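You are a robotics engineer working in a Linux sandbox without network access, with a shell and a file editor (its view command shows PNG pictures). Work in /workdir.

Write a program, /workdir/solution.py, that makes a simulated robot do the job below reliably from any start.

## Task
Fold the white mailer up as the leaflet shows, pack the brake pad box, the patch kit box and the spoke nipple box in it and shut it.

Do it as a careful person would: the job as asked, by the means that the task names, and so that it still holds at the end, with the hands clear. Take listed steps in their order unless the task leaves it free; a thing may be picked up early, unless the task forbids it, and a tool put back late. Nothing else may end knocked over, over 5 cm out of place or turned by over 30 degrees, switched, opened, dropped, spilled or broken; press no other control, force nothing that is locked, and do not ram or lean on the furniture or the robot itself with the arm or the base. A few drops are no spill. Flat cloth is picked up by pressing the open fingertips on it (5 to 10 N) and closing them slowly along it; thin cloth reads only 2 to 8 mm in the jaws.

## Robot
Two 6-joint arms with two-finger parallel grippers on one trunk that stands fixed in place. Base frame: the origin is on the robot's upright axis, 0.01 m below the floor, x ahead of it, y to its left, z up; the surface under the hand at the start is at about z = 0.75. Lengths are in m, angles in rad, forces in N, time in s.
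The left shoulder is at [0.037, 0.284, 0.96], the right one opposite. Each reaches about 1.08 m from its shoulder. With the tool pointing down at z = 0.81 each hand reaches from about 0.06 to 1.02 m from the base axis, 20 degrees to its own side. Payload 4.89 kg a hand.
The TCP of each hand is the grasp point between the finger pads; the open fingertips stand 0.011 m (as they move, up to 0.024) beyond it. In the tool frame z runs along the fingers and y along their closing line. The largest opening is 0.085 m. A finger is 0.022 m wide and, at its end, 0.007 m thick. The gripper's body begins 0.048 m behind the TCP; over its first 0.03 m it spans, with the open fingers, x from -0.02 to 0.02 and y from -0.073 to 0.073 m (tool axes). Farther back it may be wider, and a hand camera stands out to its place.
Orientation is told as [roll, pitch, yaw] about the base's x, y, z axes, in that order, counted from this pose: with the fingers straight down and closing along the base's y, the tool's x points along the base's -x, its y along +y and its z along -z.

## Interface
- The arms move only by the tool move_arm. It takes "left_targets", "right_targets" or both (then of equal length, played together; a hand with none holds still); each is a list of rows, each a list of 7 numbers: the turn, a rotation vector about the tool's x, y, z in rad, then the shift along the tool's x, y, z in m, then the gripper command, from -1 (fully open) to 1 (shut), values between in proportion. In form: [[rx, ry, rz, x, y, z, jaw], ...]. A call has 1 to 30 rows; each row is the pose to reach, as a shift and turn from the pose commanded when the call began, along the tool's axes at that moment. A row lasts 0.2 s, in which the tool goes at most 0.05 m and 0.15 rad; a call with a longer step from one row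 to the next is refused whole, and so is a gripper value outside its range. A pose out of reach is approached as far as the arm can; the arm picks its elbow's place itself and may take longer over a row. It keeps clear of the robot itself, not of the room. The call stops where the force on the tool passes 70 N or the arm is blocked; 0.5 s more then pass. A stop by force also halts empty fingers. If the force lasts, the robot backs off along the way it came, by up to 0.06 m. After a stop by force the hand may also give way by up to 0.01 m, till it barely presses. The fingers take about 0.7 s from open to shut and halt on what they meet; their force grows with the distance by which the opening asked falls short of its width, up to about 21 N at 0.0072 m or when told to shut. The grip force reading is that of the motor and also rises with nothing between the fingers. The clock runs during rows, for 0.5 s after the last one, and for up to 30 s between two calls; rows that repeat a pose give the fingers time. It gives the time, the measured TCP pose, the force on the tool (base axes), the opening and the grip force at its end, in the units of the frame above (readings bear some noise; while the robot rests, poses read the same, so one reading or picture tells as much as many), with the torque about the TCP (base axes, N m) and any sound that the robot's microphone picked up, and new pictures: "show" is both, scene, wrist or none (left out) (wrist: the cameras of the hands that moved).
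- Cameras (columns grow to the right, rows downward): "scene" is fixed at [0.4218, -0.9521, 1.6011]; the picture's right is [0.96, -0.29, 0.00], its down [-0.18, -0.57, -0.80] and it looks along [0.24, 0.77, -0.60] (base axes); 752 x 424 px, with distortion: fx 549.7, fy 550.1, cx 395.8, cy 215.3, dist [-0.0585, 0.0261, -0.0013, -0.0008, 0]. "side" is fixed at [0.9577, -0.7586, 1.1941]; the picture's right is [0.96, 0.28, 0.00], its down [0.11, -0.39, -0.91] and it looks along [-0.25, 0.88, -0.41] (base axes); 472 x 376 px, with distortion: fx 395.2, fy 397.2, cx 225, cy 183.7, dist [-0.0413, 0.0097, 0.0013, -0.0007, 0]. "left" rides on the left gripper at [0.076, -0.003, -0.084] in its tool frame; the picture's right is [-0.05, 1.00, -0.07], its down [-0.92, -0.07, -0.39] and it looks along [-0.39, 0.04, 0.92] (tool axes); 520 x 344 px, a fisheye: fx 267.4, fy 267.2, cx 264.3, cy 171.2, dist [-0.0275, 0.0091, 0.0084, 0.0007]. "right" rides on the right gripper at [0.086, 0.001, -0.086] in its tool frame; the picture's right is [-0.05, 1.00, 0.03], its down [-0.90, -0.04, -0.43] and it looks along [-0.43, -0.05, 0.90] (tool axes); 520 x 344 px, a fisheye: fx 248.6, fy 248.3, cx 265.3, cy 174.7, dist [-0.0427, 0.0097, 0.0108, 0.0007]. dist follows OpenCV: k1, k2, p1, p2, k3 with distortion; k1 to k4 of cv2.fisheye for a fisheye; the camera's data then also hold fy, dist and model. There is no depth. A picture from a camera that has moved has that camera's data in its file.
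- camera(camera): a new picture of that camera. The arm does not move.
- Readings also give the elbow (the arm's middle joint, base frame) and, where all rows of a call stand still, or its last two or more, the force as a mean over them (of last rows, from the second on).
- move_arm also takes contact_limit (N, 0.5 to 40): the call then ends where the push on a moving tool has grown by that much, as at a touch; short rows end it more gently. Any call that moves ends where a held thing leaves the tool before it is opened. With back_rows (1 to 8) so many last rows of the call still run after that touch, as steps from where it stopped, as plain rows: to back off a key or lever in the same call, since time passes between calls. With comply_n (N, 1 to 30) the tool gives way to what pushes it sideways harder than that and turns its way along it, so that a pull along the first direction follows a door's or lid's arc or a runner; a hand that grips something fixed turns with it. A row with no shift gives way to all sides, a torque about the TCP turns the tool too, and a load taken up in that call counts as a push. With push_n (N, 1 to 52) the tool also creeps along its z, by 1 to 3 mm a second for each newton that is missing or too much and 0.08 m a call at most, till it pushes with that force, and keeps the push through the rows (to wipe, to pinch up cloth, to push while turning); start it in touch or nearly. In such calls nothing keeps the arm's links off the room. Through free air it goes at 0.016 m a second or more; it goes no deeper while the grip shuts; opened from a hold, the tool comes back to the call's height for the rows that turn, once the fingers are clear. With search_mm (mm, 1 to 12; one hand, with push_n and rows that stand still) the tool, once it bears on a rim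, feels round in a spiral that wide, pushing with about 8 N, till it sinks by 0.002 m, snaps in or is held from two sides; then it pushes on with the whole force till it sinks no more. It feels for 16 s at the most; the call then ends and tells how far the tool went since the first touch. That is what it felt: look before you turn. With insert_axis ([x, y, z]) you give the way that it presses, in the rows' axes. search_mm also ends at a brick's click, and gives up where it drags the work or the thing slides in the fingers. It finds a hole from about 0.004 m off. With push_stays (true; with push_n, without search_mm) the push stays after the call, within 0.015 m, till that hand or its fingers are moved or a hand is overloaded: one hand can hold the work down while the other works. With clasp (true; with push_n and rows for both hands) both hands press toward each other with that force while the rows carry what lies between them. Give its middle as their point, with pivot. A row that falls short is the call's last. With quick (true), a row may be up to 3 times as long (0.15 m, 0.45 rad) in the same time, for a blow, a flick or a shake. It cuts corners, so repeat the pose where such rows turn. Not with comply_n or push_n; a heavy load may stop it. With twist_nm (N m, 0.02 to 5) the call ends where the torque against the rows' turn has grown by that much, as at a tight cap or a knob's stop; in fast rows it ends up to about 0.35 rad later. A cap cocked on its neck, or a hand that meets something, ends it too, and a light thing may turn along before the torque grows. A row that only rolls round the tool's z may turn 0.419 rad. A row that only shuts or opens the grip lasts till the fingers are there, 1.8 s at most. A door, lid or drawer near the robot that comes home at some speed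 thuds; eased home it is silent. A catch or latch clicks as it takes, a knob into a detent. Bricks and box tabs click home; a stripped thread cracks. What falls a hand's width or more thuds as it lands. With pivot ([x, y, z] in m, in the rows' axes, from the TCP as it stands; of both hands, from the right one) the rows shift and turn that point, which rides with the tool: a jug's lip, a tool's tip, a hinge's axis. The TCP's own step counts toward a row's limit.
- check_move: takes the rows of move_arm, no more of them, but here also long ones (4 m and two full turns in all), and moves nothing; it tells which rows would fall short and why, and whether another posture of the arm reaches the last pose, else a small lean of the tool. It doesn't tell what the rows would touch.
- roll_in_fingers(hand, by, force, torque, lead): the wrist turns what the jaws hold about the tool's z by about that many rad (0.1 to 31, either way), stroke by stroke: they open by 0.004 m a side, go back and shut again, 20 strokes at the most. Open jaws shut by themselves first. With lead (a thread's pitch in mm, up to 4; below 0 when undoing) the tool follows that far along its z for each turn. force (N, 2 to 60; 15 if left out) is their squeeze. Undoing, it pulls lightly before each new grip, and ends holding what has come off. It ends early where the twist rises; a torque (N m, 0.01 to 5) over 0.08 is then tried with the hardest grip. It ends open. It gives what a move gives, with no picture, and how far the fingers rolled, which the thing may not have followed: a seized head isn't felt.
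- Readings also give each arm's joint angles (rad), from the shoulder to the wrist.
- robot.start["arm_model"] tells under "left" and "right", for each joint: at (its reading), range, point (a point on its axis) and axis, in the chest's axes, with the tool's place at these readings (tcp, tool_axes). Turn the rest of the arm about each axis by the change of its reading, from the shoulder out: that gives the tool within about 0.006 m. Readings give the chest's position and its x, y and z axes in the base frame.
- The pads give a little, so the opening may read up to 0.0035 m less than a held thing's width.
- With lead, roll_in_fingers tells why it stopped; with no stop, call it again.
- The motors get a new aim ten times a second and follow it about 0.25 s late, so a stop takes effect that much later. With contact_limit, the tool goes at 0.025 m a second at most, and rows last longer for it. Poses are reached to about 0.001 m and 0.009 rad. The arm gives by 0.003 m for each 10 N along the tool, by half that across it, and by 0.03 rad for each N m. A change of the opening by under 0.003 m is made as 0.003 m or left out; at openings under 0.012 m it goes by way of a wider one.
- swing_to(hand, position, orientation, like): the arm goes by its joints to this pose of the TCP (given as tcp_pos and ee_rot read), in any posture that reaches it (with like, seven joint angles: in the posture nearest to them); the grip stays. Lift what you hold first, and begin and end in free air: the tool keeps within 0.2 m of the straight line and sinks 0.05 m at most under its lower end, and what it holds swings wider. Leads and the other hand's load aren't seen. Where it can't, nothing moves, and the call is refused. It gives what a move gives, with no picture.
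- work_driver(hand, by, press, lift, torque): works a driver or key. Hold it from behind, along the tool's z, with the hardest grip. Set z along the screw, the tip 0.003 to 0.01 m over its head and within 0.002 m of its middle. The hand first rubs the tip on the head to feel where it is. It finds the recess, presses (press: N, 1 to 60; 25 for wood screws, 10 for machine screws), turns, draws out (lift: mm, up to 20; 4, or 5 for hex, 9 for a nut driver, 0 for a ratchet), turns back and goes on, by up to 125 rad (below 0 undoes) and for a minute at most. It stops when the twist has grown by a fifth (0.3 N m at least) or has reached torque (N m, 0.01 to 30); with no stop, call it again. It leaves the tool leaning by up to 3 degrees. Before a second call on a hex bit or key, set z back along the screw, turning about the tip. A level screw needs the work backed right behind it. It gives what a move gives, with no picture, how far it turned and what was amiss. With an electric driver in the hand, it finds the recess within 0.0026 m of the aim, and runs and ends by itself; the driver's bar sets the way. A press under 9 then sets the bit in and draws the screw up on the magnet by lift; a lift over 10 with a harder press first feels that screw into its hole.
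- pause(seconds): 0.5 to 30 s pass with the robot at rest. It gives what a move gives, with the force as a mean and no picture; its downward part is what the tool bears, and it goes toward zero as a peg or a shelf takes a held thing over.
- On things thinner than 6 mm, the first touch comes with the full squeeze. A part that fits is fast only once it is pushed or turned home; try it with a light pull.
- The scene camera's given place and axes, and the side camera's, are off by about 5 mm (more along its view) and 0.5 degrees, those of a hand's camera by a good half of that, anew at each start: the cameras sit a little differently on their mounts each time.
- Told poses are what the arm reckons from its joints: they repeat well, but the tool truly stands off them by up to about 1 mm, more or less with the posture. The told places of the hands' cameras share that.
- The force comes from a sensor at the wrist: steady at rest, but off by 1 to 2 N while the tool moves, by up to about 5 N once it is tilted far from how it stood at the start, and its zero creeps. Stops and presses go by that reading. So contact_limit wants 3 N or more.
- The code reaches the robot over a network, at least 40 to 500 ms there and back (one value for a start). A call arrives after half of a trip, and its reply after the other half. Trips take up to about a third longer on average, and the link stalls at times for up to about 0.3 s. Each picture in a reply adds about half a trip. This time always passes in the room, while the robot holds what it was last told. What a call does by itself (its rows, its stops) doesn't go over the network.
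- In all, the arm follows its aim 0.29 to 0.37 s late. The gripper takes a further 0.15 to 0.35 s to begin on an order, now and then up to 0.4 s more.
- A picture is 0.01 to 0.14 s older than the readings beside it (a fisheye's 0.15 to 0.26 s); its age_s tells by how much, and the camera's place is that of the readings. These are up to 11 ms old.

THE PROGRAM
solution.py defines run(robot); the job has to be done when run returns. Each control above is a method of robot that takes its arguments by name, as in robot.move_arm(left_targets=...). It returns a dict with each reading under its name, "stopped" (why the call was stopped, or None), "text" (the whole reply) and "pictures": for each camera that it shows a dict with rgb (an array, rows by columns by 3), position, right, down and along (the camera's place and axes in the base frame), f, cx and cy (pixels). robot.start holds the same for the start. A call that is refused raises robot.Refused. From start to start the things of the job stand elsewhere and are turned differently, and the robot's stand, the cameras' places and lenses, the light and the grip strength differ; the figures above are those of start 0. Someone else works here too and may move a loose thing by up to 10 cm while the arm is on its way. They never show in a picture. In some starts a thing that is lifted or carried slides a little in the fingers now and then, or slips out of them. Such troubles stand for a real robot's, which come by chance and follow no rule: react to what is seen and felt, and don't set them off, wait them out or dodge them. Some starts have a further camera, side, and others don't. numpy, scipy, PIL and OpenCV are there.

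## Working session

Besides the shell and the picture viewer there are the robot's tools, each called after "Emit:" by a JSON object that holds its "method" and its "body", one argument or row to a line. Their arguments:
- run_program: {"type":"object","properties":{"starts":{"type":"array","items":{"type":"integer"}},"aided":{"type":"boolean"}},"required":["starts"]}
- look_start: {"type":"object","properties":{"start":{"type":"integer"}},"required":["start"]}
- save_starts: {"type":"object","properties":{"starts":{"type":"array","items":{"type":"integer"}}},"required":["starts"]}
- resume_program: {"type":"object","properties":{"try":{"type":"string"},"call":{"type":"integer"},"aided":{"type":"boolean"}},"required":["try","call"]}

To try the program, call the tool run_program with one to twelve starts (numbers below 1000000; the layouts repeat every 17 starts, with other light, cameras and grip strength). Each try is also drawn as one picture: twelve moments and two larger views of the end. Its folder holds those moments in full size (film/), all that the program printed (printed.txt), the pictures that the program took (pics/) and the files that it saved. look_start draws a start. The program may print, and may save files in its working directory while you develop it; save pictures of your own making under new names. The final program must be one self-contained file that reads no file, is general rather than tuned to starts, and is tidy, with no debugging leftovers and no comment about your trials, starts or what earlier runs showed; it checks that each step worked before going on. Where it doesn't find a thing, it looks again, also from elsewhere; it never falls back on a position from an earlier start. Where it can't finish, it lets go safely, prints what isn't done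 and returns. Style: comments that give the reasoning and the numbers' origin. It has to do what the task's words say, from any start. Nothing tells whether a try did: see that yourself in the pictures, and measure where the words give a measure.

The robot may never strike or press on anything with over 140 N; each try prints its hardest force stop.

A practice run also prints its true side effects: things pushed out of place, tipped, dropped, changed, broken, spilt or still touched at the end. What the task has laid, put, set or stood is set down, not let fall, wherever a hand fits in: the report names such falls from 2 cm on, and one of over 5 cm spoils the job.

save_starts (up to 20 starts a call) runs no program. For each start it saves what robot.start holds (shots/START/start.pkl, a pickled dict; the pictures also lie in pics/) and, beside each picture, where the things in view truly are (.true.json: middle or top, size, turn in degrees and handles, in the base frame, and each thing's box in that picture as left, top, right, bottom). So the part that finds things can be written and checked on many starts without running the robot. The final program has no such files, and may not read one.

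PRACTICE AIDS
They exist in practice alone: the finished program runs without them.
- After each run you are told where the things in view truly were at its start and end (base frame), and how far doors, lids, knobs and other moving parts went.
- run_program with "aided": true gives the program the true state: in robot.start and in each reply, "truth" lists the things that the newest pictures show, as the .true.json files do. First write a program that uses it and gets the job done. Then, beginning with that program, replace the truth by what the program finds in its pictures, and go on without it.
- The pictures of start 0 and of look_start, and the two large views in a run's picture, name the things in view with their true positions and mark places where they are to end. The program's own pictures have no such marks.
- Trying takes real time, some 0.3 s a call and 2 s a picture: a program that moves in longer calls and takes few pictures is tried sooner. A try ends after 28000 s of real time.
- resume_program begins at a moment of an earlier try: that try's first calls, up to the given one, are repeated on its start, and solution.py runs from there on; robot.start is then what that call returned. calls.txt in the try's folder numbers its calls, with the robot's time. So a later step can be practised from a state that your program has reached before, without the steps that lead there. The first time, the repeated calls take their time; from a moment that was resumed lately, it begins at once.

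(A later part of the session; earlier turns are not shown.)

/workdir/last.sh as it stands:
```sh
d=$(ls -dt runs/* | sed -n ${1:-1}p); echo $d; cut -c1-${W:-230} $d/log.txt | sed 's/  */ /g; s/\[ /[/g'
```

```bash
cd /workdir && cat src/b_view.py; cat harness.py
```

```text
# ---------------------------------------------------------------- seeing

class View:
    """One picture of a hand's fisheye camera, prepared for matching edges."""

    BINS = 12                   # directions of edges, 15 degrees apart

    def __init__(self, picture, hand, mount, blocks):
        self.picture, self.hand, self.mount = picture, hand, mount
        self.rgb = np.ascontiguousarray(picture["rgb"][..., :3], np.uint8)
        # Logarithms make contrast independent of exposure. Hue counts for more than
        # brightness, since wood grain and shadows change only the latter.
        r, g, b = np.log(self.rgb.astype(np.float32) + 20).transpose(2, 0, 1)
        self.tones = np.dstack([(r + g + b) / 3, 1.5 * (r - g), 1.5 * ((r + g) / 2 - b)])
        covered = (cv2.blur(self.rgb.max(2), (5, 5)) < 8).astype(np.uint8)   # beyond the lens
        for block in blocks:
            ahead = block[(block - self.eye()[0]) @ self.eye()[1][:, 2] > 5]
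            if len(ahead):
                outline = cv2.convexHull(self.project(ahead).astype(np.int32))
                cv2.fillConvexPoly(covered, outline, 1)
        covered[[0, -1]] = covered[:, [0, -1]] = 1
        self.clear = cv2.dilate(covered, np.ones((7, 7), np.uint8)) == 0
        self.maps = {}

    def eye(self, mount=None):
        """The camera's place and axes, corrected by its mount's shift and turn."""
        mount = self.mount if mount is None else mount
        axes = np.array([self.picture[k] for k in ("right", "down", "along")], float).T
        place = 1000 * np.array(self.picture["position"]) + axes @ mount[:3]
        return place, axes @ about(mount[3:], 1)

    def project(self, points, mount=None):
        place, axes = self.eye(mount)
        local, p = (points - place) @ axes, self.picture
        radius = np.hypot(local[..., 0], local[..., 1]) + 1e-9
        angle = np.arctan2(radius, local[..., 2])
        scale = angle * np.polyval([*p["dist"][3::-1], 1], np.minimum(angle, 1.5) ** 2) / radius
        return local[..., :2] * scale[..., None] * (p["f"], p["fy"]) + (p["cx"], p["cy"])

    def ground(self, pixel, height):
        """Where a pixel's ray meets a level plane, and how many mm a pixel spans there."""
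        p, (place, axes) = self.picture, self.eye()
        way = (np.asarray(pixel) - (p["cx"], p["cy"])) / (p["f"], p["fy"])
        angle = radius = np.hypot(*way) + 1e-9
        for _ in range(5):
            angle = radius / np.polyval([*p["dist"][3::-1], 1], angle ** 2)
        ray = axes @ vec(*way * np.sin(angle) / radius, np.cos(angle))
        distance = (height - place[2]) / min(ray[2], -0.01)
        return place + distance * ray, distance / p["f"]

    def cell(self, pixels):
        rows, columns = self.clear.shape
        return (np.clip(np.rint(pixels[..., 1]), 0, rows - 1).astype(int),
                np.clip(np.rint(pixels[..., 0]), 0, columns - 1).astype(int))

    def unhidden(self, parts, points):
        """Which of the parts' edge points should show."""
        place, free = self.eye()[0], telling(parts)
        for slab, axes, origin in parts.values():
            inverse = np.linalg.inv(axes)
            free[free] = ~slab.hides(inverse @ (place - origin), (points[free] - origin) @ inverse.T)
        return free

    def edge_map(self, slack):
        """For each direction and pixel: how surely such an edge runs within slack pixels."""
        if slack in self.maps:
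            return self.maps[slack]
        layers = []
        if slack == 0:
            u, v = np.meshgrid(*[np.arange(-7, 8)] * 2)
            for angle in np.arange(self.BINS) * 180 / self.BINS:
                along, across = u * cos(angle) + v * sin(angle), v * cos(angle) - u * sin(angle)
                kernel = across * np.exp(-across ** 2 / 2 - along ** 2 / 18)
                slope = cv2.filter2D(self.tones, -1, kernel / (kernel * across).sum())
                layers.append(np.sqrt((slope ** 2).sum(2)))
            strongest = np.max(layers, axis=0)
            # An edge counts as far as it stands out from the noise and from its surroundings.
            level = 0.006 + np.median(strongest[self.clear]) + cv2.blur(strongest, (11, 11))
            layers = [(g / (strongest + 1e-9)) ** 2 * g ** 3 / (g ** 3 + level ** 3) for g in layers]
        else:
            disc = cv2.getStructuringElement(cv2.MORPH_ELLIPSE, (2 * slack + 1,) * 2)
            for layer in self.edge_map(0):
                near = cv2.GaussianBlur(cv2.dilate(layer, disc), (0, 0), slack / 2)
                layers.append(near - cv2.blur(near, (41, 41)) - 0.1)   # less what chance gives
        self.maps[slack] = np.array(layers, np.float32) * self.clear
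        return self.maps[slack]

    def support(self, points, seconds, slack):
        """For each point of an edge: above 0 if the picture shows it, below if not."""
        pixels = self.project(points)
        way = self.project(seconds) - pixels
        bins = np.rint(np.arctan2(way[..., 1], way[..., 0]) / np.pi * self.BINS).astype(int)
        return self.edge_map(slack)[(bins % self.BINS, *self.cell(pixels))]

    def crossings(self, pixels, normals, reach):
        """The edges that cross each pixel's normal: their offsets and weights."""
        offsets = np.arange(-reach - 2, reach + 3)
        tangents = normals[:, ::-1] * (1, -1)
        profile = 0
        for along in range(-3, 4):
            grid = (pixels + along * tangents)[:, None] + offsets[:, None] * normals[:, None]
            profile += cv2.remap(self.tones, grid.astype(np.float32), None, cv2.INTER_LINEAR,
                                 borderMode=cv2.BORDER_REPLICATE) / 7
        slope = np.linalg.norm(profile[:, 2:] - profile[:, :-2], axis=2) / 2
        before, peak, after = slope[:, :-2], slope[:, 1:-1], slope[:, 2:]
        found = (peak > before) & (peak >= after)
        shift = found * (after - before) / np.maximum(2 * (2 * peak - before - after), 1e-9)
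        level = 0.012 + 0.3 * slope.max(1, keepdims=True)
        return offsets[2:-2] + shift, found * peak ** 3 / (peak ** 3 + level ** 3)


def match(views, parts, slack=1):
    """How well the pictures bear out these parts' edges: the sum and the number of points."""
    points, seconds = edges_of(parts)
    total = count = 0
    for view in views:
        free = view.unhidden(parts, points)
        support = view.support(points[free], seconds[free], slack)
        total, count = total + support.sum(), count + np.count_nonzero(support)
    return total, count


def search(views, shape, state, reach, step, turns, bonus=None):
    """A shape's best place on a grid round its present one, for the given turns about z."""
    shifts = np.array(list(product(span(-reach, reach, step), span(-reach, reach, step), [0])))
    best, slack = (-np.inf,), int(np.ceil(step / 2.5))
    for yaw in state["yaw"] + turns:
        parts = shape({**state, "yaw": yaw})
        points, seconds = edges_of(parts)
        scores = 0
        for view in views:
            chosen = np.flatnonzero(view.unhidden(parts, points))[::len(points) // 400 + 1]
            scores += view.support(points[chosen] + shifts[:, None],
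                                   seconds[chosen] + shifts[:, None], slack).sum(1)
            if bonus:
                scores += bonus(parts, shifts)
        best = max(best, (scores.max(), *shifts[scores.argmax(), :2], yaw))
    return {**state, "x": state["x"] + best[1], "y": state["y"] + best[2], "yaw": best[3]}


def refine(views, shape, state, spreads, widths=(3, 2, 1.3, 1), calibrate=False):
    """Draws a shape's edges onto the nearest ones in the pictures, by least squares.

    spreads: the entries of the state that may change, and by about how much.
    widths: how near, in pixels, an edge has to be to count, round by round.
    calibrate: also correct the cameras' mounts, which are off by about 3 mm and 0.3 degrees.
    """
    prior, state, keys = state, dict(state), list(spreads)
    mounts = {view.hand: view.mount for view in views} if calibrate else {}
    stiffness = np.array([*spreads.values(), *[3, 3, 3, 0.3, 0.3, 0.3] * len(mounts)]) ** -2.0
    for width in widths:
        parts = shape(state)
        points, seconds = edges_of(parts)
        nudged = [edges_of(shape({**state, key: state[key] + 0.1}))[0] for key in keys]
        slopes, offsets, weights = [], [], []
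        for view in views:
            free = view.unhidden(parts, points) & view.clear[view.cell(view.project(points))]
            if not free.any():
                continue
            pixels = view.project(points[free])
            normals = (view.project(seconds[free]) - pixels)[:, ::-1] * (-1, 1)
            normals /= np.linalg.norm(normals, axis=1, keepdims=True) + 1e-9
            moved = [view.project(p[free]) for p in nudged]
            moved += [view.project(points[free], mount + nudge) if hand == view.hand else pixels
                      for hand, mount in mounts.items() for nudge in 0.1 * np.eye(6)]
            slopes.append(((np.array(moved) - pixels) * normals).sum(2).T / 0.1)
            offset, weight = view.crossings(pixels, normals, int(3 * width) + 2)
            offsets.append(offset)
            weights.append(weight)
        if not slopes:
            break
        slopes, offsets, weights = map(np.vstack, (slopes, offsets, weights))
        strayed = np.hstack([[state[key] - prior[key] for key in keys], *mounts.values()])
        change = np.zeros(len(stiffness))
        for _ in range(12):
            pull = weights * np.exp(-0.5 * ((offsets - (slopes @ change)[:, None]) / width) ** 2)
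            total = pull.sum(1) + 1e-9
            aim = (pull * offsets).sum(1) / total
            trust = total / (total + 0.3) / (2 * width) ** 2
            change = np.linalg.solve((slopes.T * trust) @ slopes + np.diag(stiffness),
                                     slopes.T @ (trust * aim) - stiffness * strayed)
        for key, value in zip(keys, change):
            state[key] += value
        for mount, value in zip(mounts.values(), change[len(keys):].reshape(-1, 6)):
            mount += value
    return state


def quality(views, parts):
    """The mean support of the edges in view: about 0.5 for a true fit, under 0.2 for a false one."""
    total, count = match(views, parts)
    return total / (count + 10)


def track_mailer(views, state, ranges):
    """The mailer's state from its expected one, or None if it isn't seen.

    ranges: the folds that were just worked, each with the least and greatest angle to try.
    """
    spreads = {name: 6 if name in ranges else 2 for name in PANELS if name != "floor"}
    spreads.update(x=6, y=6, yaw=3)
    fits = []
    # First where it should be; then as far off as someone may have moved it.
    for reach, step, turn in ((12, 3, 4), (120, 6, 36)):
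        fit = search(views, mailer_parts, state, reach, step, span(-turn, turn, step / 3))
        for _, (name, ends) in product(range(2), ranges.items()):
            fit = max(({**fit, name: angle} for angle in span(*ends, 3)),
                      key=lambda trial: match(views, mailer_parts(trial), 2)[0])
        fit = refine(views, mailer_parts, fit, spreads)
        fits.append((quality(views, mailer_parts(fit)), fit))
        if fits[-1][0] > 0.33:
            break
    grade, fit = max(fits, key=lambda pair: pair[0])
    return fit if grade > 0.22 else None


# For each carton: its hue and the band round it in degrees, the least saturation, and its
# usual length and width. Red has wood and orange cloth for neighbours, so its limits are tight.
CARTONS = {"brake pad box": (355, 24, 0.4, 82, 41),
           "patch kit box": (135, 35, 0.25, 70, 42),
           "spoke nipple box": (220, 35, 0.25, 55, 40)}


def carton_parts(state):
    """A carton lying flat, as its coloured part and the part under its white stripe."""
    axes = about(UP, state["yaw"]) * (state["length"], state["width"], state["height"])
    middle = vec(state["x"], state["y"], state["z"] + state["height"] / 2)
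    return {"colour": (CUBE, axes * (1, 0.66, 1), middle - 0.17 * axes[:, 1]),
            "stripe": (CUBE, axes * (1, 0.34, 1), middle + 0.33 * axes[:, 1])}


def find_carton(view, white, name, level, known=None):
    """A carton's state, or None.

    white: the card's colour; level(point): the height it lies at; known: its last state.
    """
    hue, band, least, length, width = CARTONS[name]
    smooth = cv2.GaussianBlur(view.rgb, (0, 0), 1)
    hsv = cv2.cvtColor((smooth / white).astype(np.float32), cv2.COLOR_RGB2HSV)
    off_hue = np.abs((hsv[..., 0] - hue + 180) % 360 - 180)
    coloured = (off_hue < band) & (hsv[..., 1] > least) & (smooth.max(2) > 20) & view.clear
    top = np.array(list(product(span(-0.4, 0.4, 0.2), (-0.3, 0, 0.3), [0.5])))

    def painted(parts, shifts):
        """How much more of the colour lies where it belongs than on the stripe, 0 to 1."""
        colour, stripe = (coloured[view.cell(view.project(top @ axes.T + origin + shifts[:, None]))]
                          for _, axes, origin in parts.values())
        return colour.mean(1) - stripe.mean(1)

    def stretched(fit, end, by):
        return {**fit, "length": fit["length"] + by, "x": fit["x"] + end * by / 2 * cos(fit["yaw"]),
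                "y": fit["y"] + end * by / 2 * sin(fit["yaw"])}

    blobs = cv2.morphologyEx(coloured.astype(np.uint8), cv2.MORPH_CLOSE, np.ones((5, 5), np.uint8))
    _, _, stats, centres = cv2.connectedComponentsWithStats(blobs)
    # Glare can wash the colour out, so the last known place is tried whatever its colour.
    seeds = [search([view], carton_parts, known, 6, 2, span(-4, 4, 2))] if known else []
    for blob in 1 + np.argsort(-stats[1:, cv2.CC_STAT_AREA])[:4]:
        point, scale = view.ground(centres[blob], level(None) + 16)
        if scale < 3 and 150 < stats[blob, cv2.CC_STAT_AREA] * scale ** 2 < 6000:
            seed = dict(known or dict(length=length, width=width),
                        x=point[0], y=point[1], z=level(point), yaw=0, height=16)
            seeds.append(search([view], carton_parts, seed, 36, 3, np.arange(0, 360, 6),
                                lambda parts, shifts: 40 * painted(parts, shifts)))
    fits, spreads = [(0.4, None)], dict(x=5, y=5, yaw=5, length=5, width=2.5, height=1)
    for seed in seeds:
        fit = refine([view], carton_parts, {**seed, "height": 16}, spreads)
        # An end's upper and lower edges are easily taken for each other, so try along the way.
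        for end in (1, -1):
            fit = max((stretched({**fit, "height": 16}, end, by) for by in span(-10, 10, 1)),
                      key=lambda trial: match([view], carton_parts(trial))[0])
        fit = refine([view], carton_parts, fit, spreads, widths=(1.3, 1))
        parts = carton_parts(fit)
        grade = quality([view], parts)
        if grade > 0.27 and abs(fit["length"] / length - 1) < 0.15 and abs(fit["width"] / width - 1) < 0.15:
            fits.append((grade + 0.3 * painted(parts, np.zeros((1, 3)))[0], fit))
    return max(fits, key=lambda pair: pair[0])[1]



# ======== development harness
import pickle,builtins,sys,time as _time
np.set_printoptions(precision=1,suppress=True,linewidth=200)
_log=open('log.txt','w')
def log(*a): builtins.print(*a,file=_log,flush=True)
LONG={'front':'front wall','back':'back wall','lid':'lid','flap':'tuck flap'}
for _h in SIDE.values(): LONG.update({_h+' front ear':_h+' front ear',_h+' back ear':_h+' back ear',_h+' wing':_h+' lid wing',_h+' outer':_h+' outer wall',_h+' top':_h+' wall top',_h+' inner':_h+' inner wall'})
def sh(k): return {'front':'F','back':'B','lid':'Lid','flap':'T'}.get(k) or ''.join(w[0] for w in k.split()[:-1])+k.split()[-1][0].upper()
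FLAT={**{k:0. for k in PANELS},'x':550.,'y':0.,'z':741.,'yaw':0.}
#TRUESTATE
class Spy:
    def __init__(o,r): o.r=r; o.start=r.start; o.Refused=r.Refused; o.n=OFFSET; o.T={}; o.old={}; o.pics=[]; o.states={}; o.upd(r.start)
    def upd(o,r):
        o.seen=[t['name'] for t in r.get('truth') or []]; o.T.update({t['name']:t for t in r.get('truth') or []})
    def __getattr__(o,k):
        def f(**kw):
            j=o.job; o.states[o.n]=pickle.dumps((j.mailer,j.mounts,j.whites,j.cartons,j.arms.aims))
            r=getattr(o.r,k)(**kw); o.n+=1
            if k!='check_move': o.upd(r)
            return r
        return f
    def changes(o):
        a=o.job.arms; d={sh(k):round(o.T['white mailer '+v]['now']) for k,v in LONG.items() if 'white mailer '+v in o.seen}
        out=[f'{k}={v}' for k,v in d.items() if abs(o.old.get(k,0)-v)>1]; o.old.update({k:v for k,v in d.items() if abs(o.old.get(k,0)-v)>1})
        for k in('white mailer',*CARTONS):
            if k in o.seen:
                t=o.T[k]; v=vec(*np.array(t['centre'])*1000,t['yaw'],t['tilt'])
                if k in o.old and np.abs(v-o.old[k]).max()>1.5: out.append(f"{k[:5]}={np.round(a.frame.T@(v[:3]-a.origin)).astype(int)}{(v[3]-o.job.mailer['yaw']+90*(k!='white mailer'))%180-90:.0f}/{v[4]:.0f}"); o.old[k]=v
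                o.old.setdefault(k,v)
        return ' '.join(out)
def where():
    f=sys._getframe(2)
    while f.f_code.co_name in('go','feel','grip','press','_move','look','spot','view','_look'): f=f.f_back
    return f'{f.f_code.co_name}:{f.f_lineno}'
_m=Arms.move
def _move(a,s,*p,**k):
    r=_m(a,s,*p,**k)
    log(f"[{SPY.n}|{a.reading['time']:.0f}] {where()} {SIDE[s][0]}{a.tip(s)} F{a.force(s)} g{a.gap(s):.1f}/{a.reading[SIDE[s]+'_grip_force']:.0f}",SPY.changes(),a.reading.get('heard') or '',('TOUCH' if 'changed by as much' in a.reading['text'] else 'STOP '+a.reading['text'][a.reading['text'].find('stopped'):].split('\n')[0][:130]) if r else '')
    return r
Arms.move=_move
_v=Bench.view
def _view(j,s):
    v=_v(j,s); v.index=len(SPY.pics); SPY.pics.append(dict(n=SPY.n,tag=where(),hand=s,pic=v.picture,blocks=j.arms.blocks(s),truth=dict(SPY.T),seen=SPY.seen,mount=j.mounts[s],white=j.whites.get(s),mailer=dict(j.mailer))); return v
Bench.view=_view
_t=track_mailer
def track_mailer(views,state,ranges,*more):
    t0=_time.time(); fit=_t(views,state,ranges,*more); SPY.pics[-1].update(prior=state,ranges=ranges,fit=fit,views=[v.index for v in views])
    msg=f"  LOOK {SPY.n} {where()} {_time.time()-t0:.0f}s "+(f"q{quality(views,mailer_parts(fit)):.2f} "+' '.join(f'{sh(k)}={fit[k]:.0f}' for k in ranges)+f" d{vec(*[fit[k]-state[k] for k in('x','y','yaw')])}" if fit else 'NONE')
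    if SPY.seen:
        tr=truestate(SPY.T,state['z'],fit or state,SPY.seen); SPY.pics[-1]['true']=tr
        if fit: msg+=f" ERR{vec(*[fit[k]-tr[k] for k in('x','y','yaw')])} "+' '.join(f'{sh(k)}:{fit[k]:.0f}/{tr[k]:.0f}' for k in LONG if abs(fit[k]-tr[k])>2.5)
        if USE_TRUTH and (not fit or np.hypot(fit['x']-tr['x'],fit['y']-tr['y'])>4 or abs(fit['yaw']-tr['yaw'])>2 or any(abs(fit[k]-tr[k])>10 for k in ranges)): fit=tr; msg+=' VISIONFAIL'
    log(msg); return fit
_c=find_carton
def find_carton(view,white,name,level,*more):
    fit=_c(view,white,name,level,*more); K=('x','y','yaw','length','width'); j=SPY.job
    msg=f"  SPOT {SPY.n} {name[:5]} "+(f"{vec(*j.local(fit),fit['length'],fit['width'])}" if fit else 'NONE')
    if name in SPY.seen:
        t=SPY.T[name]; c=np.array(t['centre'])*1000; tr=dict(x=c[0],y=c[1],z=level(c),yaw=t['yaw'],length=t['size'][0]*1000,width=t['size'][1]*1000,height=16)
        if fit: e=vec(*[fit[k]-tr[k] for k in K]); e[2]=(e[2]+90)%180-90; msg+=f' ERR{e}'
        else: msg+=f' true {vec(*j.local(tr))}'
        if fit and np.abs(e).max()>5: msg+=' VISIONOFF'
    elif fit: msg+=' NOTSEEN'
    log(msg); return fit
_J=Job.__init__
def _init(j,r):
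    _J(j,r); r.job=j
    if RESUME:
        m,j.mounts,j.whites,j.cartons,j.arms.aims=pickle.loads(RESUME); j.adopt(m)
Job.__init__=_init
_run=run
def run(robot):
    global SPY
    SPY=Spy(robot)
    try: main(SPY)
    finally: pickle.dump(SPY.pics,open('pics.pkl','wb')); pickle.dump(SPY.states,open('states.pkl','wb'))
def main(robot): _run(robot)
```

```bash
cd /workdir && cat x0.txt; echo ------; cat x3.txt; echo -----; cat lg; cat t13.py; ls runs | tail -30
```

```text
T=SPY.T; m=T['white mailer']; j.adopt({**j.mailer,'x':m['centre'][0]*1000,'y':m['centre'][1]*1000,'z':m['centre'][2]*1000-1.5,'yaw':m['yaw']+90})
for s in SIDE: a.go(s,[j.aloft(vec(20,s*290,260),tool(s))],within=40); j.view(s)
for n in CARTONS:
    t=T[n]; j.cartons[n]=dict(x=t['centre'][0]*1000,y=t['centre'][1]*1000,z=j.mailer['z'],yaw=t['yaw'],length=t['size'][0]*1000,width=t['size'][1]*1000,height=16)
def rd(s,w): return f"{a.gap(s)-w:.1f}/{a.reading[SIDE[s]+'_grip_force']:.0f}/{a.force(s)[2]:.0f}"+('X' if 'crack' in str(a.reading.get('heard')) else '')
------
T=SPY.T; m=T['white mailer']; j.adopt({**j.mailer,'x':m['centre'][0]*1000,'y':m['centre'][1]*1000,'z':m['centre'][2]*1000-1.5,'yaw':m['yaw']+90})
for s in SIDE: a.go(s,[j.aloft(vec(20,s*290,260),tool(s))],within=40); j.view(s)
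for n in CARTONS:
    t=T[n]; j.cartons[n]=dict(x=t['centre'][0]*1000,y=t['centre'][1]*1000,z=j.mailer['z'],yaw=t['yaw'],length=t['size'][0]*1000,width=t['size'][1]*1000,height=16)
def rd(s,w): return f"{a.gap(s)-w:.1f}/{a.reading[SIDE[s]+'_grip_force']:.0f}/{a.force(s)[2]:.0f}"+('X' if 'crack' in str(a.reading.get('heard')) else '')
s=1; o=[]
for d in(.5,1,1.4,1.6,2,2.5):
    a.grip(s,60); a.grip(s,50); g=a.gap(s); a.grip(s,50-d); o.append(f'{d}:{g-a.gap(s):.1f}')
for d,n in((4.3,10),(7.4,20),(5,10),(1.2,4)):
    for mv in(0,.3):
        a.grip(s,60); a.grip(s,50); g=a.gap(s); t0=a.reading['time']; a.move(s,[a.pose(s,mv*k*UP,50-d*k/n) for k in range(1,n+1)],hold=2); o.append(f"ramp{d}/{n}/{mv}:{g-a.gap(s):.1f}@{a.reading['time']-t0:.1f}s")
a.grip(s,60); a.grip(s,50)
for k in range(1,9): a.grip(s,50-.5*k); o.append(f'{a.gap(s):.1f}')
log('PROBE',*o)
rng=np.random.default_rng(1)
for n,s in zip(CARTONS,(1,-1,-1)):
    p=j.grasp_pose(s,n); w=j.cartons[n]['width']; a.go(s,[(p[0]+90*UP,*p[1:])]); j.view(s); a.go(s,[(p[0]+28*UP,*p[1:])]); a.wait(3)
    t=T[n]; j.cartons[n].update(x=t['centre'][0]*1000,y=t['centre'][1]*1000,yaw=t['yaw']); p=j.grasp_pose(s,n); a.go(s,[(p[0]+28*UP,*p[1:])]); a.go(s,[p],step=5); o=[]
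    for rep in range(10):
        q=(p[0]+rng.uniform(-1,1)*p[1][:,1],about(UP,rng.uniform(-1,1))@p[1],w+10); a.heard=''; a.go(s,[a.pose(s,gap=w+10),q]); t0=a.reading['time']
        if n[0]=='s':
            a.reading=robot.roll_in_fingers(hand=SIDE[s],by=-.1,force=5,lead=-.1); a.anchor(s); a.aims[s]=(*a.aims[s][:2],a.gap(s)); a.heard=a.reading.get('heard')
            if rep==0: log('PROBE',[l for l in a.reading['text'].split('\n') if not l.startswith(('left','right','chest','time'))])
        else: a.move(s,[a.pose(s,gap=w+2.5)]*3+[a.pose(s,gap=w-2)],hold=2)
        o.append(rd(s,w)+f"@{a.reading['time']-t0:.1f}")
        if a.heard or a.gap(s)<w-1.6: break
    log('PROBE',n[:5],*o); a.grip(s,w+12); a.go(s,[a.pose(s,90*UP)])
a.grip(s,0); log('PROBE max',a.reading['right_grip_force'])
-----
#!/bin/sh
# lg run_start from [to] : log lines between call numbers, compacted
awk -v a=${2:-0} -v b=${3:-9999} 'match($0,/^\[[0-9]+/){n=substr($0,2,RLENGTH-1)+0} n>=a&&n<=b' runs/$1/log.txt | grep -v -E "^\[[0-9|]+\] (park|withdraw)[^=]*$" | sed 's/  */ /g; s/\[ /[/g; s/|[0-9]*\]/]/; s/STOP the force on the tool changed by as much/TOUCH/' | cut -c1-${W:-200}
import glob,re,pickle,sys
for d in sorted(sum((glob.glob(f'runs/{p}*') for p in sys.argv[1:]),[])):
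    try: S=pickle.load(open(d+'/states.pkl','rb')); P=pickle.load(open(d+'/pics.pkl','rb'))
    except Exception: continue
    L=open(d+'/log.txt').read().split('\n'); W={k[:5]:t['size'][1]*1000 for p in P for k,t in p['truth'].items() if k.endswith('box')}
    mx={h:max([int(m) for l in L if f' {h}[' in l for m in re.findall(r'g0\.0/(\d+)',l)] or [0]) for h in 'lr'}
    out=''; prev=False
    for l in L:
        if 'SPOT' in l: name=l.split()[2]
        m=re.match(r'\[(\d+)\|.*squeeze:\d+ (.)\[.* g([\d.]+)/(-?\d+)(.*)',l)
        if m:
            aims=pickle.loads(S[int(m[1])])[4]; c=aims[1 if m[2]=='l' else -1][2]; w=W.get(name,0)
            if not prev: out+=f' | {name[0]}{w:.0f}:'
            out+=f' {c-w:.1f}>{float(m[3])-w:.1f}/{m[4]}'+('X' if 'crack' in m[5] else '')
        prev=bool(m)
    if out: print(d[5:],mx,out[:260])
028_start6
029_start0
030_start0
031_start1
031_start2
031_start3
032_start0
032_start10
032_start14
032_start6
032_start7
032_start9
033_start9
034_start9
035_start6
036_start0
036_start10
036_start12
036_start13
036_start4
036_start6
036_start7
036_start9
037_start12
037_start6
038_start12
038_start6
039_start0
039_start14
039_start6
```

```bash
cd /workdir && grep -n "roll_side\|seat_side\|LOOK\|push:" runs/036_start9/log.txt | tail -70 | cut -c1-230
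```

```text
24:  LOOK 33 lift_back:839 0s q0.49 B=33 Lid=1 d[-0.2 -0.4  0. ] ERR[-0.4 -0.3 -0.1] 
42:  LOOK 51 lift_front:846 0s q0.49 F=46 d[ 0.6 -0.2  0. ] ERR[-0.2 -0.3 -0.1] 
55:  LOOK 65 overbend_back:872 0s q0.38 B=86 Lid=-2 d[ 0.4  0.4 -0.1] ERR[ 0.1 -0.  -0.3] lbE:-1/-16
60:  LOOK 71 overbend_front:886 1s q0.30 F=88 d[-0.4 -0.4  0.1] ERR[-0.2 -0.5 -0.1] lfE:-1/-12 lbE:-2/-16 rfE:-1/-12
79:  LOOK 89 fold_tray:1052 0s q0.35 F=82 B=82 Lid=-1 d[ 0.7 -0.3 -0.1] ERR[-0.8 -0.7 -0. ] F:82/88 B:82/86 Lid:-1/-5 lfE:-2/-12 rfE:-1/-12 rbE:-2/-16
85:  LOOK 95 fold_ear:950 1s q0.40 B=77 Lid=-4 lbE=88 d[0.4 0.8 0.2] ERR[-0.9 -0.2  0.1] F:82/89 lfE:-3/-12 rfE:-1/-12 rbE:-2/-16
91:  LOOK 101 fold_ear:950 1s q0.42 B=78 Lid=-5 lfE=93 d[0.3 0.1 0.1] ERR[-0.5 -0.1  0.1] F:82/89 rfE:-1/-12 rbE:-2/-16
95:  LOOK 105 fold_tray:1056 1s q0.36 F=87 B=78 Lid=-4 d[ 0.1 -1.9 -0.3] ERR[ 0.2 -1.7 -0.3] rfE:-3/-12
101:  LOOK 111 fold_tray:1052 0s q0.41 F=87 B=76 Lid=-3 d[ 0.2  0.  -0.3] ERR[-1.1 -0.6 -0.2] B:76/79 rfE:-4/-12
107:  LOOK 117 fold_ear:950 1s q0.46 B=75 Lid=-6 rbE=87 d[-0.6 -0.  -0.1] ERR[-1.1 -0.8 -0.1] rfE:-4/-12
113:  LOOK 123 fold_ear:950 1s q0.48 B=75 Lid=-7 rfE=92 d[ 1.1  0.1 -0.2] ERR[ 0.1 -0.8 -0.3] 
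127:  LOOK 137 lift:969 0s q0.42 rO=39 rT=5 rI=-2 d[ 0.2 -0.6  0.3] ERR[ 0.3 -1.3 -0. ] rI:-2/1
131:  LOOK 141 fold_tray:1056 1s q0.42 F=85 B=76 Lid=-6 d[-1.7  1.4 -0.2] ERR[-1.1  1.1 -0.3] rT:6/3 rI:-1/1
137:  LOOK 147 fold_tray:1052 0s q0.44 F=89 B=75 Lid=-6 d[ 0.4 -1.2 -0.1] ERR[-0.7 -0.3 -0.2] rT:6/3 rI:-1/1
150:  LOOK 160 lift:969 1s q0.41 lO=40 lT=6 lI=-3 d[ 0.2  0.3 -0.2] ERR[-0.5  0.1 -0.4] lI:-3/1 rT:6/3 rI:-1/1
151:[161|369] push:981 l[ 84.8 110.1 138.4] F[-0.2 -0.2  0.8] g85.2/0   
152:[162|373] push:982 l[  5.8 110.  139.8] F[1.1 0.1 1.7] g85.2/0 B=91 Lid=4  
153:[163|375] push:983 l[ 52.2 109.9 139.9] F[-0.7 -0.3  0.2] g85.2/0 B=88 Lid=-4  
154:[164|377] push:984 l[ 51.7 109.9 199.3] F[-0.2 -0.3  0.3] g85.2/0   
156:  LOOK 166 push:986 0s q0.39 B=88 Lid=-6 d[-0.   0.1 -0. ] ERR[-0.5  0.1 -0.5] lI:-3/1 rT:6/3
157:[167|383] roll_side:1005 l[ -4.1 244.9  57.2] F[-0.1 -0.3  0.8] g52.4/0 lO=37  
158:[168|386] roll_side:1006 l[ -2.7 127.5 120.8] F[0.3 0.6 0.5] g52.4/0 lbE=89 lO=88 lT=6 lI=4  
159:[169|390] roll_side:1007 l[-2.2 74.9 74.1] F[-0.2 -0.5  2.6] g52.4/0 lO=90 lT=74 lI=12  
160:[170|394] roll_side:1011 l[-1.9 81.8 16.2] F[ 0.5 -3.   3.3] g30.0/2 lfE=92 lT=99 lI=60  
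161:[171|398] roll_side:1012 l[-2.2 86.9 19.6] F[-1.6 -8.1  1.6] g21.6/50 lfE=89 lT=85 lI=82 white=[0 3 5]1/1  
162:[172|401] roll_side:1014 l[-2.2 87.6 19.2] F[-1.7 -6.1  3.2] g20.4/56 lT=82 lI=86  
163:[173|402] roll_side:1016 l[-1.7 90.4 18.4] F[0. 0. 1.] g52.0/0 white=[1 0 3]1/1  
164:[174|404] roll_side:1017 l[-1.9 90.2 88.2] F[0.2 0.  0.2] g52.0/0   
166:  LOOK 176 roll:1041 1s q0.36 lO=51 lT=54 lI=49 B=86 Lid=-5 d[ 0.1 -1.   0.3] ERR[-0.4 -0.9 -0.2] lfE:96/89 rT:6/3
167:[177|411] roll_side:1005 l[ -4.1 226.7  79.8] F[-0.4 -0.2  0.6] g52.4/0 B=86 lO=51 lT=56  
168:[178|414] roll_side:1006 l[ -2.4 128.  120.3] F[-0.6 -0.1  0.6] g52.4/0   
169:[179|417] roll_side:1007 l[-1.4 74.6 72.7] F[-0.3 -0.3  1.3] g52.8/0 lT=59  
170:[180|419] roll_side:1011 l[-2.3 74.8 65.5] F[-1.3  0.8  5.4] g50.8/1 lbE=89 lO=49 lT=69  TOUCH
171:[181|420] roll_side:1016 l[-2.  74.6 65.6] F[-3.5  1.7  5.2] g50.8/1   
172:[182|422] roll_side:1017 l[ -1.8  75.2 133.9] F[ 0.  -0.3  0.8] g50.4/0 lT=56  
174:  LOOK 184 roll:1041 1s q0.36 lO=49 lT=52 lI=52 B=86 Lid=-4 d[-0.4  0.3  0.1] ERR[-0.6 -0.3 -0.2] lfE:96/89 rT:6/3
175:[185|429] roll_side:1005 l[ -3.6 229.   78. ] F[0.  0.  0.9] g52.0/0   
176:[186|432] roll_side:1006 l[ -2.9 127.6 120.4] F[-0.   0.2  0.9] g52.0/0   
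177:[187|435] roll_side:1007 l[-2.7 74.1 72.9] F[-0.4  0.6  1.3] g52.4/0 lT=58  
178:[188|437] roll_side:1011 l[-2.6 74.8 64.9] F[-1.1  0.9  4.9] g52.4/1 lO=45 lT=69  TOUCH
179:[189|439] roll_side:1016 l[-2.6 73.4 65.2] F[-1.2  1.1  5.2] g52.4/1 lbE=88  
180:[190|440] roll_side:1017 l[ -3.1  74.5 134.2] F[-0.2 -0.2  0.3] g52.4/0 lT=56  
182:  LOOK 192 roll:1041 1s q0.36 lO=47 lT=50 lI=54 B=86 Lid=-3 d[ 0.1  0.7 -0.1] ERR[-0.5  0.3 -0.2] lfE:96/89 lI:54/49 rO:41/39 rT:6/3
183:[193|448] roll_side:1005 l[ -3.4 233.   74.4] F[-0.1 -0.2  1.5] g52.0/0 lO=47  
184:[194|450] roll_side:1006 l[ -3.2 128.  120.2] F[-0.2  0.2  0.3] g52.0/0   
185:[195|454] roll_side:1007 l[-2.2 74.6 73.2] F[-0.   0.5  1.4] g52.0/0 lT=59 lI=51  
186:[196|456] roll_side:1011 l[-2.3 74.5 64.5] F[-1.5  0.2  4.2] g52.4/1 lO=42 lT=71  TOUCH
187:[197|457] roll_side:1016 l[-2.3 73.9 64.7] F[-0.9  0.6  5.3] g52.4/2 lbE=88  
188:[198|459] roll_side:1017 l[ -2.6  74.9 133.2] F[0.  0.  0.7] g52.0/0 lT=56 lI=49  
190:  LOOK 200 roll:1041 1s q0.37 lO=44 lT=49 lI=55 B=85 Lid=-3 d[-0.4  0.1 -0.1] ERR[-0.9  0.4 -0.3] lfE:96/89 lI:55/49 rO:41/39 rT:6/3
```

```bash
cd /workdir && for s in 0 4 6 7 10 12 13; do echo == $s; grep -n "roll_side:101[124]" runs/036_start$s/log.txt | sed 's/  */ /g' | cut -c1-170; done; ls runs/036_start9 runs/036_start9/film runs/036_start9/pics | head -80
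```

```text
== 0
166:[176|388] roll_side:1011 l[-2.6 82.5 14.9] F[-1.2 -0.7 1.4] g30.0/0 F=88 B=86 lT=97 lI=63 
167:[177|392] roll_side:1012 l[-2.2 90.4 18.2] F[ 0.1 2.1 -0.6] g10.5/1 lT=79 lI=100 
168:[178|394] roll_side:1014 l[-2.1 90.8 18.2] F[ 0.4 1. -0.9] g9.7/21 click, click 
189:[199|435] roll_side:1011 r[ -3.4 -82.3 15.2] F[0.3 1.5 0.8] g30.4/1 rT=99 rI=61 
190:[200|440] roll_side:1012 r[ -3.5 -89.4 16.9] F[-0.5 0.9 -2.3] g10.9/2 rT=69 rI=109 
191:[201|442] roll_side:1014 r[ -3.4 -89.7 16.7] F[-0.2 -0.4 -2.1] g9.4/20 rT=71 
== 4
162:[172|395] roll_side:1011 l[-3.6 81.7 15.3] F[-0.2 -3.2 0.6] g30.4/2 lT=99 lI=61 
163:[173|400] roll_side:1012 l[-3.2 89. 17.8] F[-0.4 -1.3 -0.9] g10.8/5 lfE=90 lT=69 lI=109 
164:[174|402] roll_side:1014 l[-3.2 89.2 17.3] F[ 0.2 -0.9 -1. ] g9.2/45 lT=72 
185:[195|445] roll_side:1011 r[ -2.8 -82. 15.6] F[-0.8 0.9 2.3] g29.5/1 rT=99 rI=58 white=[ 0 -2 3]0/0 
186:[196|450] roll_side:1012 r[ -2.4 -89.1 18.8] F[-0.1 -1.6 0.5] g16.0/33 rT=73 rI=100 
187:[197|452] roll_side:1014 r[ -2.2 -90.9 17.4] F[ 0.8 -4.3 -0.9] g9.2/50 rT=77 rI=103 
== 6
182:[193|536] roll_side:1011 l[-3. 82.5 14.8] F[ 0. -0.8 1.6] g29.5/1 lT=97 lI=63 
183:[194|542] roll_side:1012 l[-3.1 90.4 17.2] F[ 1.1 2. -0.7] g11.2/5 lT=69 lI=109 
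184:[195|545] roll_side:1014 l[-3.3 90.9 16.8] F[1. 2.7 0. ] g9.3/59 
205:[216|597] roll_side:1011 r[ -3. -80.9 15.9] F[-0.6 3.7 3.4] g29.5/2 rT=99 rI=60 
206:[217|603] roll_side:1012 r[ -3.2 -89.3 17.4] F[-0.4 2.4 0.3] g9.9/1 rT=82 rI=98 click, click 
207:[218|606] roll_side:1014 r[ -3. -89.6 17.4] F[-1.2 4.4 0. ] g9.3/91 
== 7
208:[219|495] roll_side:1011 l[-3.1 82. 16.2] F[ 0.2 -0.6 2. ] g28.8/0 B=86 lT=99 lI=60 
209:[220|501] roll_side:1012 l[-2.8 90.2 18. ] F[ 1. 3.2 -2.5] g9.2/21 lT=72 lI=108 
210:[221|508] roll_side:1014 l[-2.8 90.2 18. ] F[ 1.3 3.1 -2.4] g9.2/20 
231:[242|551] roll_side:1011 r[ -2.2 -80.2 19.8] F[-0.3 1.3 0.7] g30.0/0 rT=99 rI=57 
232:[243|557] roll_side:1012 r[ -3. -89.7 17.4] F[-0.5 0.1 -1.1] g10.0/0 rT=69 rI=110 
233:[244|559] roll_side:1014 r[ -3. -89.8 17.4] F[-0.4 -0.4 -0.9] g9.2/40 rT=71 
== 10
161:[171|415] roll_side:1011 l[-2.7 82.3 16.8] F[ 0.1 -3.8 4.2] g30.8/2 lT=99 lI=61 
162:[172|420] roll_side:1012 l[-3.1 89.9 18.2] F[-0.7 -4.1 0.6] g9.2/7 lT=70 lI=110 
163:[173|422] roll_side:1014 l[-2.8 89.8 18.5] F[-1.1 -3.8 0.4] g9.2/76 
184:[194|465] roll_side:1011 r[ -3. -81.7 15.1] F[-0.9 1.4 1.8] g30.0/0 rT=99 rI=60 
185:[195|470] roll_side:1012 r[ -2.8 -90.5 16.8] F[ 1.1 -3. -1.2] g9.7/4 rT=76 rI=105 
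186:[196|472] roll_side:1014 r[ -2.8 -90.9 17.5] F[ 1.5 -2.8 -2.1] g9.2/73 
== 12
159:[169|407] roll_side:1011 l[-2.9 82. 16.1] F[ 0.5 -1.8 3.7] g30.5/1 lT=97 lI=63 
160:[170|412] roll_side:1012 l[-2.9 90.2 18. ] F[ 0.5 -0.2 0.2] g15.7/2 lT=78 lI=101 
161:[171|414] roll_side:1014 l[-3. 89.7 17.8] F[ 0.3 -1.9 0.2] g9.2/71 B=87 lT=80 click, click 
182:[192|459] roll_side:1011 r[ -2.1 -82.3 15.4] F[-1.3 0.8 2.6] g29.7/1 rT=99 rI=60 
183:[193|463] roll_side:1012 r[ -2.8 -90.2 17.5] F[ 0.2 -1.7 -0.4] g10.4/3 rT=80 rI=100 click, click 
184:[194|465] roll_side:1014 r[ -2.8 -90.5 17.4] F[-0.7 -0.4 1.2] g9.2/68 
== 13
183:[193|435] roll_side:1011 l[-2.5 81.7 15.6] F[-0.1 -3.3 2.8] g29.9/1 lT=99 lI=60 
184:[194|440] roll_side:1012 l[-2.1 89.6 17.5] F[ 0.8 -0.3 0.2] g14.0/0 lT=79 lI=100 
185:[195|442] roll_side:1014 l[-2.1 89.7 17.2] F[ 0.9 -0.2 0.2] g9.1/45 lT=81 click, click 
206:[216|485] roll_side:1011 r[ -2.9 -82.1 15.6] F[0.3 1.3 1. ] g29.9/1 rT=99 rI=60 
207:[217|491] roll_side:1012 r[ -2.7 -90.5 18. ] F[-0.7 0.3 -0.2] g13.5/0 rT=79 rI=100 
208:[218|493] roll_side:1014 r[ -2.7 -90.7 17.7] F[-0.6 0.3 -0.4] g9.1/45 click, click 
runs/036_start9:
calls.txt
film
film.png
log.txt
pics
pics.pkl
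printed.txt
solution.py
states.pkl

runs/036_start9/film:
00_0s.png
01_23s.png
02_47s.png
03_71s.png
04_96s.png
05_119s.png
06_158s.png
07_204s.png
08_255s.png
09_323s.png
10_401s.png
11_476s.png

runs/036_start9/pics:
000_left.json
000_left.png
000_right.json
000_right.png
000_scene.json
000_scene.png
000_side.json
000_side.png
001_left.json
001_left.png
002_right.json
002_right.png
008_left.json
008_left.png
011_left.json
011_left.png
013_left.json
013_left.png
016_right.json
016_right.png
019_right.json
019_right.png
021_right.json
021_right.png
044_right.json
044_right.png
068_right.json
068_right.png
088_right.json
088_right.png
096_right.json
096_right.png
102_left.json
102_left.png
107_right.json
107_right.png
118_left.json
118_left.png
125_left.json
125_left.png
132_left.json
132_left.png
137_right.json
137_right.png
143_right.json
143_right.png
150_right.json
150_right.png
157_right.json
157_right.png
173_right.json
173_right.png
177_left.json
177_left.png
```

```bash
cd /workdir && for r in 037_start12 037_start6 038_start12 038_start6 039_start6; do echo == $r; grep PROBE runs/$r/log.txt | cut -c1-330; done; python3 t13.py 036 032 035
```

```text
== 037_start12
PROBE brake 1.7:-0.5/4/0>-0.5/4/-0 1.7:-0.5/6/0>-0.5/6/-0 1.7:-0.8/6/-0>-0.8/6/0 1.7:-0.5/2/-0>-0.5/2/-0 1.7:-0.5/5/-0>-0.5/4/-0 1.7:-0.8/6/0>-0.8/6/-0 1.7:-0.5/3/-0>-0.5/2/-0 1.7:-0.8/6/-0>-0.8/5/-0 2.5:7.3/0/0>-1.9/0/-0 2.5:-1.9/0/0>-1.9/0/0 2.5:-1.9/0/0>-1.9/0/0 3.5:-2.8/2/-0>-2.8/2/-0 3.5:-2.8/4/-1>-2.8/5/-1 5:-3.3/11/-0>-3.
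PROBE patch 1.7:-1.0/0/0X>-1.0/0/0
PROBE spoke 1.7:7.5/1/1>-1.8/0/1 1.7:-1.8/0/0>-1.8/0/0 1.7:-1.8/0/0>-1.8/0/0 1.7:-1.8/0/-1>-1.8/0/-1 1.7:-1.8/0/-0>-1.8/0/-0 1.7:-1.8/0/0>-1.8/0/0 1.7:-1.8/0/0>-1.8/0/0 1.7:-1.8/0/1>-1.8/0/1 2.5:-2.6/0/1>-2.6/0/1 2.5:-2.6/0/1>-2.6/0/0 2.5:-2.6/0/0>-2.6/0/0 3.5:-2.6/4/1>-2.6/4/1 3.5:-2.6/1/0>-2.6/2/0 5:-2.9/9/1>-2.9/9/1 7:-3.4/25
PROBE max 48.2
== 037_start6
PROBE brake 1.7:-0.5/6/-1>-0.5/6/-1 1.7:-0.2/1/-0X>-0.5/0/-0
PROBE patch 1.7:-0.5/9/0>-0.5/10/0 1.7:-0.5/10/0>-0.5/9/0 1.7:-1.1/0/1X>-1.1/0/1
PROBE spoke 1.7:-1.3/0/0X>-1.3/0/0
PROBE max 73.0
== 038_start12
PROBE A ['heard: crack', 'stopped in row 7 (right hand): the held thing left the tool; the commanded pose is now the measured one']
PROBE A  7 5 5 5 5 | [-1.5/0/0X/2.1s>-1.5/0/0] | 6 5 5 5 5 |
PROBE B  3 6 7 7 6 | 5 5 5 5 5 | 7 6 6 6 6 |
PROBE C  5 3 2 2 3 | 6 6 7 7 6 | 8 7 7 7 7 |
PROBE D  6 5 5 5 5 | 7 7 7 7 7 | 7 7 7 7 7 |
PROBE E  2 2 2 2 2 | 2 3 2 2 3 | 3 2 3 3 3 |
== 038_start6
PROBE D ['heard: crack', 'stopped in row 3 (left hand): the held thing left the tool; the commanded pose is now the measured one']
PROBE A ['stopped in row 7 (left hand): the held thing left the tool; the commanded pose is now the measured one']
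PROBE B ['stopped in row 3 (left hand): the held thing left the tool; the commanded pose is now the measured one']
PROBE E ['heard: crack', 'stopped in row 3 (right hand): the held thing left the tool; the commanded pose is now the measured one']
PROBE C ['stopped in row 1 (right hand): the held thing left the tool; the commanded pose is now the measured one']
PROBE A ['heard: crack', 'stopped in row 7 (right hand): the held thing left the tool; the commanded pose is now the measured one']
PROBE D ['stopped in row 3 (right hand): the held thing left the tool; the commanded pose is now the measured one']
PROBE A  6 [-1.6/0/-0/2.6s>-1.6/0/-0] | 9 6 8 9 9 | 11 [-1.6/0/0X/2.4s>-1.6/0/0] |
PROBE B  4 [6.8/1/-0/2.4s>-1.9/0/-0] | 9 7 9 8 10 | 10 6 7 4 6 |
PROBE C  5 | 9 [-2.1/0/0/2.3s>-2.1/0/0] | 9 7 8 7 3 |
PROBE D  [-1.8/0/-1X/2.3s>-1.5/0/-1] | 9 7 10 9 9 | 10 8 [-1.6/0/-0/2.6s>-1.6/0/-0] |
PROBE E  1 | [-0.8/0/1X/2.3s>-0.8/0/1] | 4 4 2 4 2 |
== 039_start6
PROBE 0.5:0.0 1:0.0 1.4:0.0 1.6:3.4 2:3.4 2.5:3.4 ramp4.3/10/0:3.4@3.6s ramp4.3/10/0.3:3.4@3.5s ramp7.4/20/0:6.2@5.5s ramp7.4/20/0.3:6.5@5.6s ramp5/10/0:6.2@3.6s ramp5/10/0.3:6.5@3.6s ramp1.2/4/0:0.0@2.4s ramp1.2/4/0.3:0.0@2.5s 49.9 49.9 49.9 46.8 47.1 46.8 47.1 47.1
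PROBE brake -1.8/0/-0X@2.8
PROBE patch -0.2/9/-0@2.5 -0.5/8/-0@2.4 -0.5/8/-0@2.3 -0.2/9/0@2.6 -0.2/8/0@2.4 -0.2/9/-0@2.4 -0.2/9/1@2.4 -0.5/14/1@2.6 -1.1/0/-0X@2.9
PROBE ['heard: crack', 'fingers rolled: -0.105', 'strokes: 1']
PROBE spoke -11.2/0/1X@6.5
PROBE max 72.8
032_start0 {'l': 17, 'r': 18}  | b43: 0.4>1.1/0 -0.7>-0.1/0 -1.7>-0.1/4 | p39: 0.2>0.8/0 -0.9>0.4/0 -2.0>-0.4/4 | p39: 0.2>0.4/0 -0.9>-0.4/2 -1.7>-0.4/3 -2.3>-0.4/4 | s41: 0.3>0.3/0 -0.8>0.0/1 -1.6>0.0/3 -2.2>0.0/4
032_start14 {'l': 42, 'r': 42}  | b43: 0.2>0.6/0 -0.9>-0.5/2 -1.6>-0.5/4 | p40: -0.1>-0.4/0 -1.2>-0.8/2 -2.0>-0.8/4 | s37: 0.4>0.2/0 -0.7>-0.3/2 -1.5>-0.3/4
036_start0 {'l': 18, 'r': 18}  | b43: 0.6>1.1/0 -0.4>0.3/1 -1.4>-0.1/2 -2.1>-0.1/3 | p39: 0.3>0.4/0 -0.8>-0.4/2 -1.6>-0.4/2 -2.3>-0.4/4 | s41: 0.3>1.1/0 -0.7>0.0/0 -1.8>0.0/4
036_start10 {'l': 67, 'r': 67}  | b43: 0.2>0.2/0 -0.9>-0.6/2 -1.7>-0.9/3 | p45: 0.9>0.9/0 -0.2>0.6/1 -1.2>-2.1/6
036_start12 {'l': 61, 'r': 61}  | b40: -0.2>-0.5/1 -1.2>-0.5/4 | p41: 0.2>0.7/0 -0.9>-0.1/2 -1.7>-1.5/0X -2.8>-2.1/0 -3.9>-4.3/0 -5.0>-4.6/2 -5.7>-4.9/6 | s39: 0.2>0.2/0 -0.9>-0.1/2 -1.7>-0.6/4
036_start13 {'l': 37, 'r': 37}  | b42: 1.0>0.9/0 -0.1>0.1/1 -1.0>0.1/4 | p45: 0.2>-0.3/0 -0.8>-0.5/2 -1.7>-0.5/4 | s43: 0.8>0.9/0 -0.3>0.2/0 -1.3>-0.1/2 -2.0>-0.1/7 | s43: 0.8>0.9/0 -0.2>-0.1/1 -1.2>-0.1/3
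036_start4 {'l': 48, 'r': 48}  | b43: -0.5>-0.2/2 -1.3>-0.5/4 | p39: 0.0>0.6/0 -1.0>0.2/2 -1.8>-0.1/8 | p39: 0.4>0.6/0 -0.7>0.2/1 -1.6>4.6/2 -2.4>-1.7/3 -2.9>-1.7/5 | s38: 1.0>1.2/0 -0.1>0.3/0 -1.1>0.0/4
036_start6 {'l': 82, 'r': 81}  | b43: -0.0>0.1/0 -1.1>-0.2/1 -1.9>-1.2/0X -3.0>-3.0/0 -4.0>-4.3/0 -5.1>-5.5/0 | b43: -6.7>-6.7/0 -7.7>-7.0/2 -8.5>-8.3/0 -9.5>-9.5/0 -10.6>-10.1/0 -11.6>-11.1/0
036_start7 {'l': 44, 'r': 44}  | b38: 0.9>1.1/0 -0.2>-0.1/1 -1.2>-0.1/3 -1.8>-2.0/0 -2.9>-1.6/6 | p45: 0.7>0.6/0 -0.4>0.1/2 -1.2>-0.1/3 -1.8>-0.1/5 | s43: 0.8>0.9/0 -0.3>0.2/0 -1.3>-0.2/3
```

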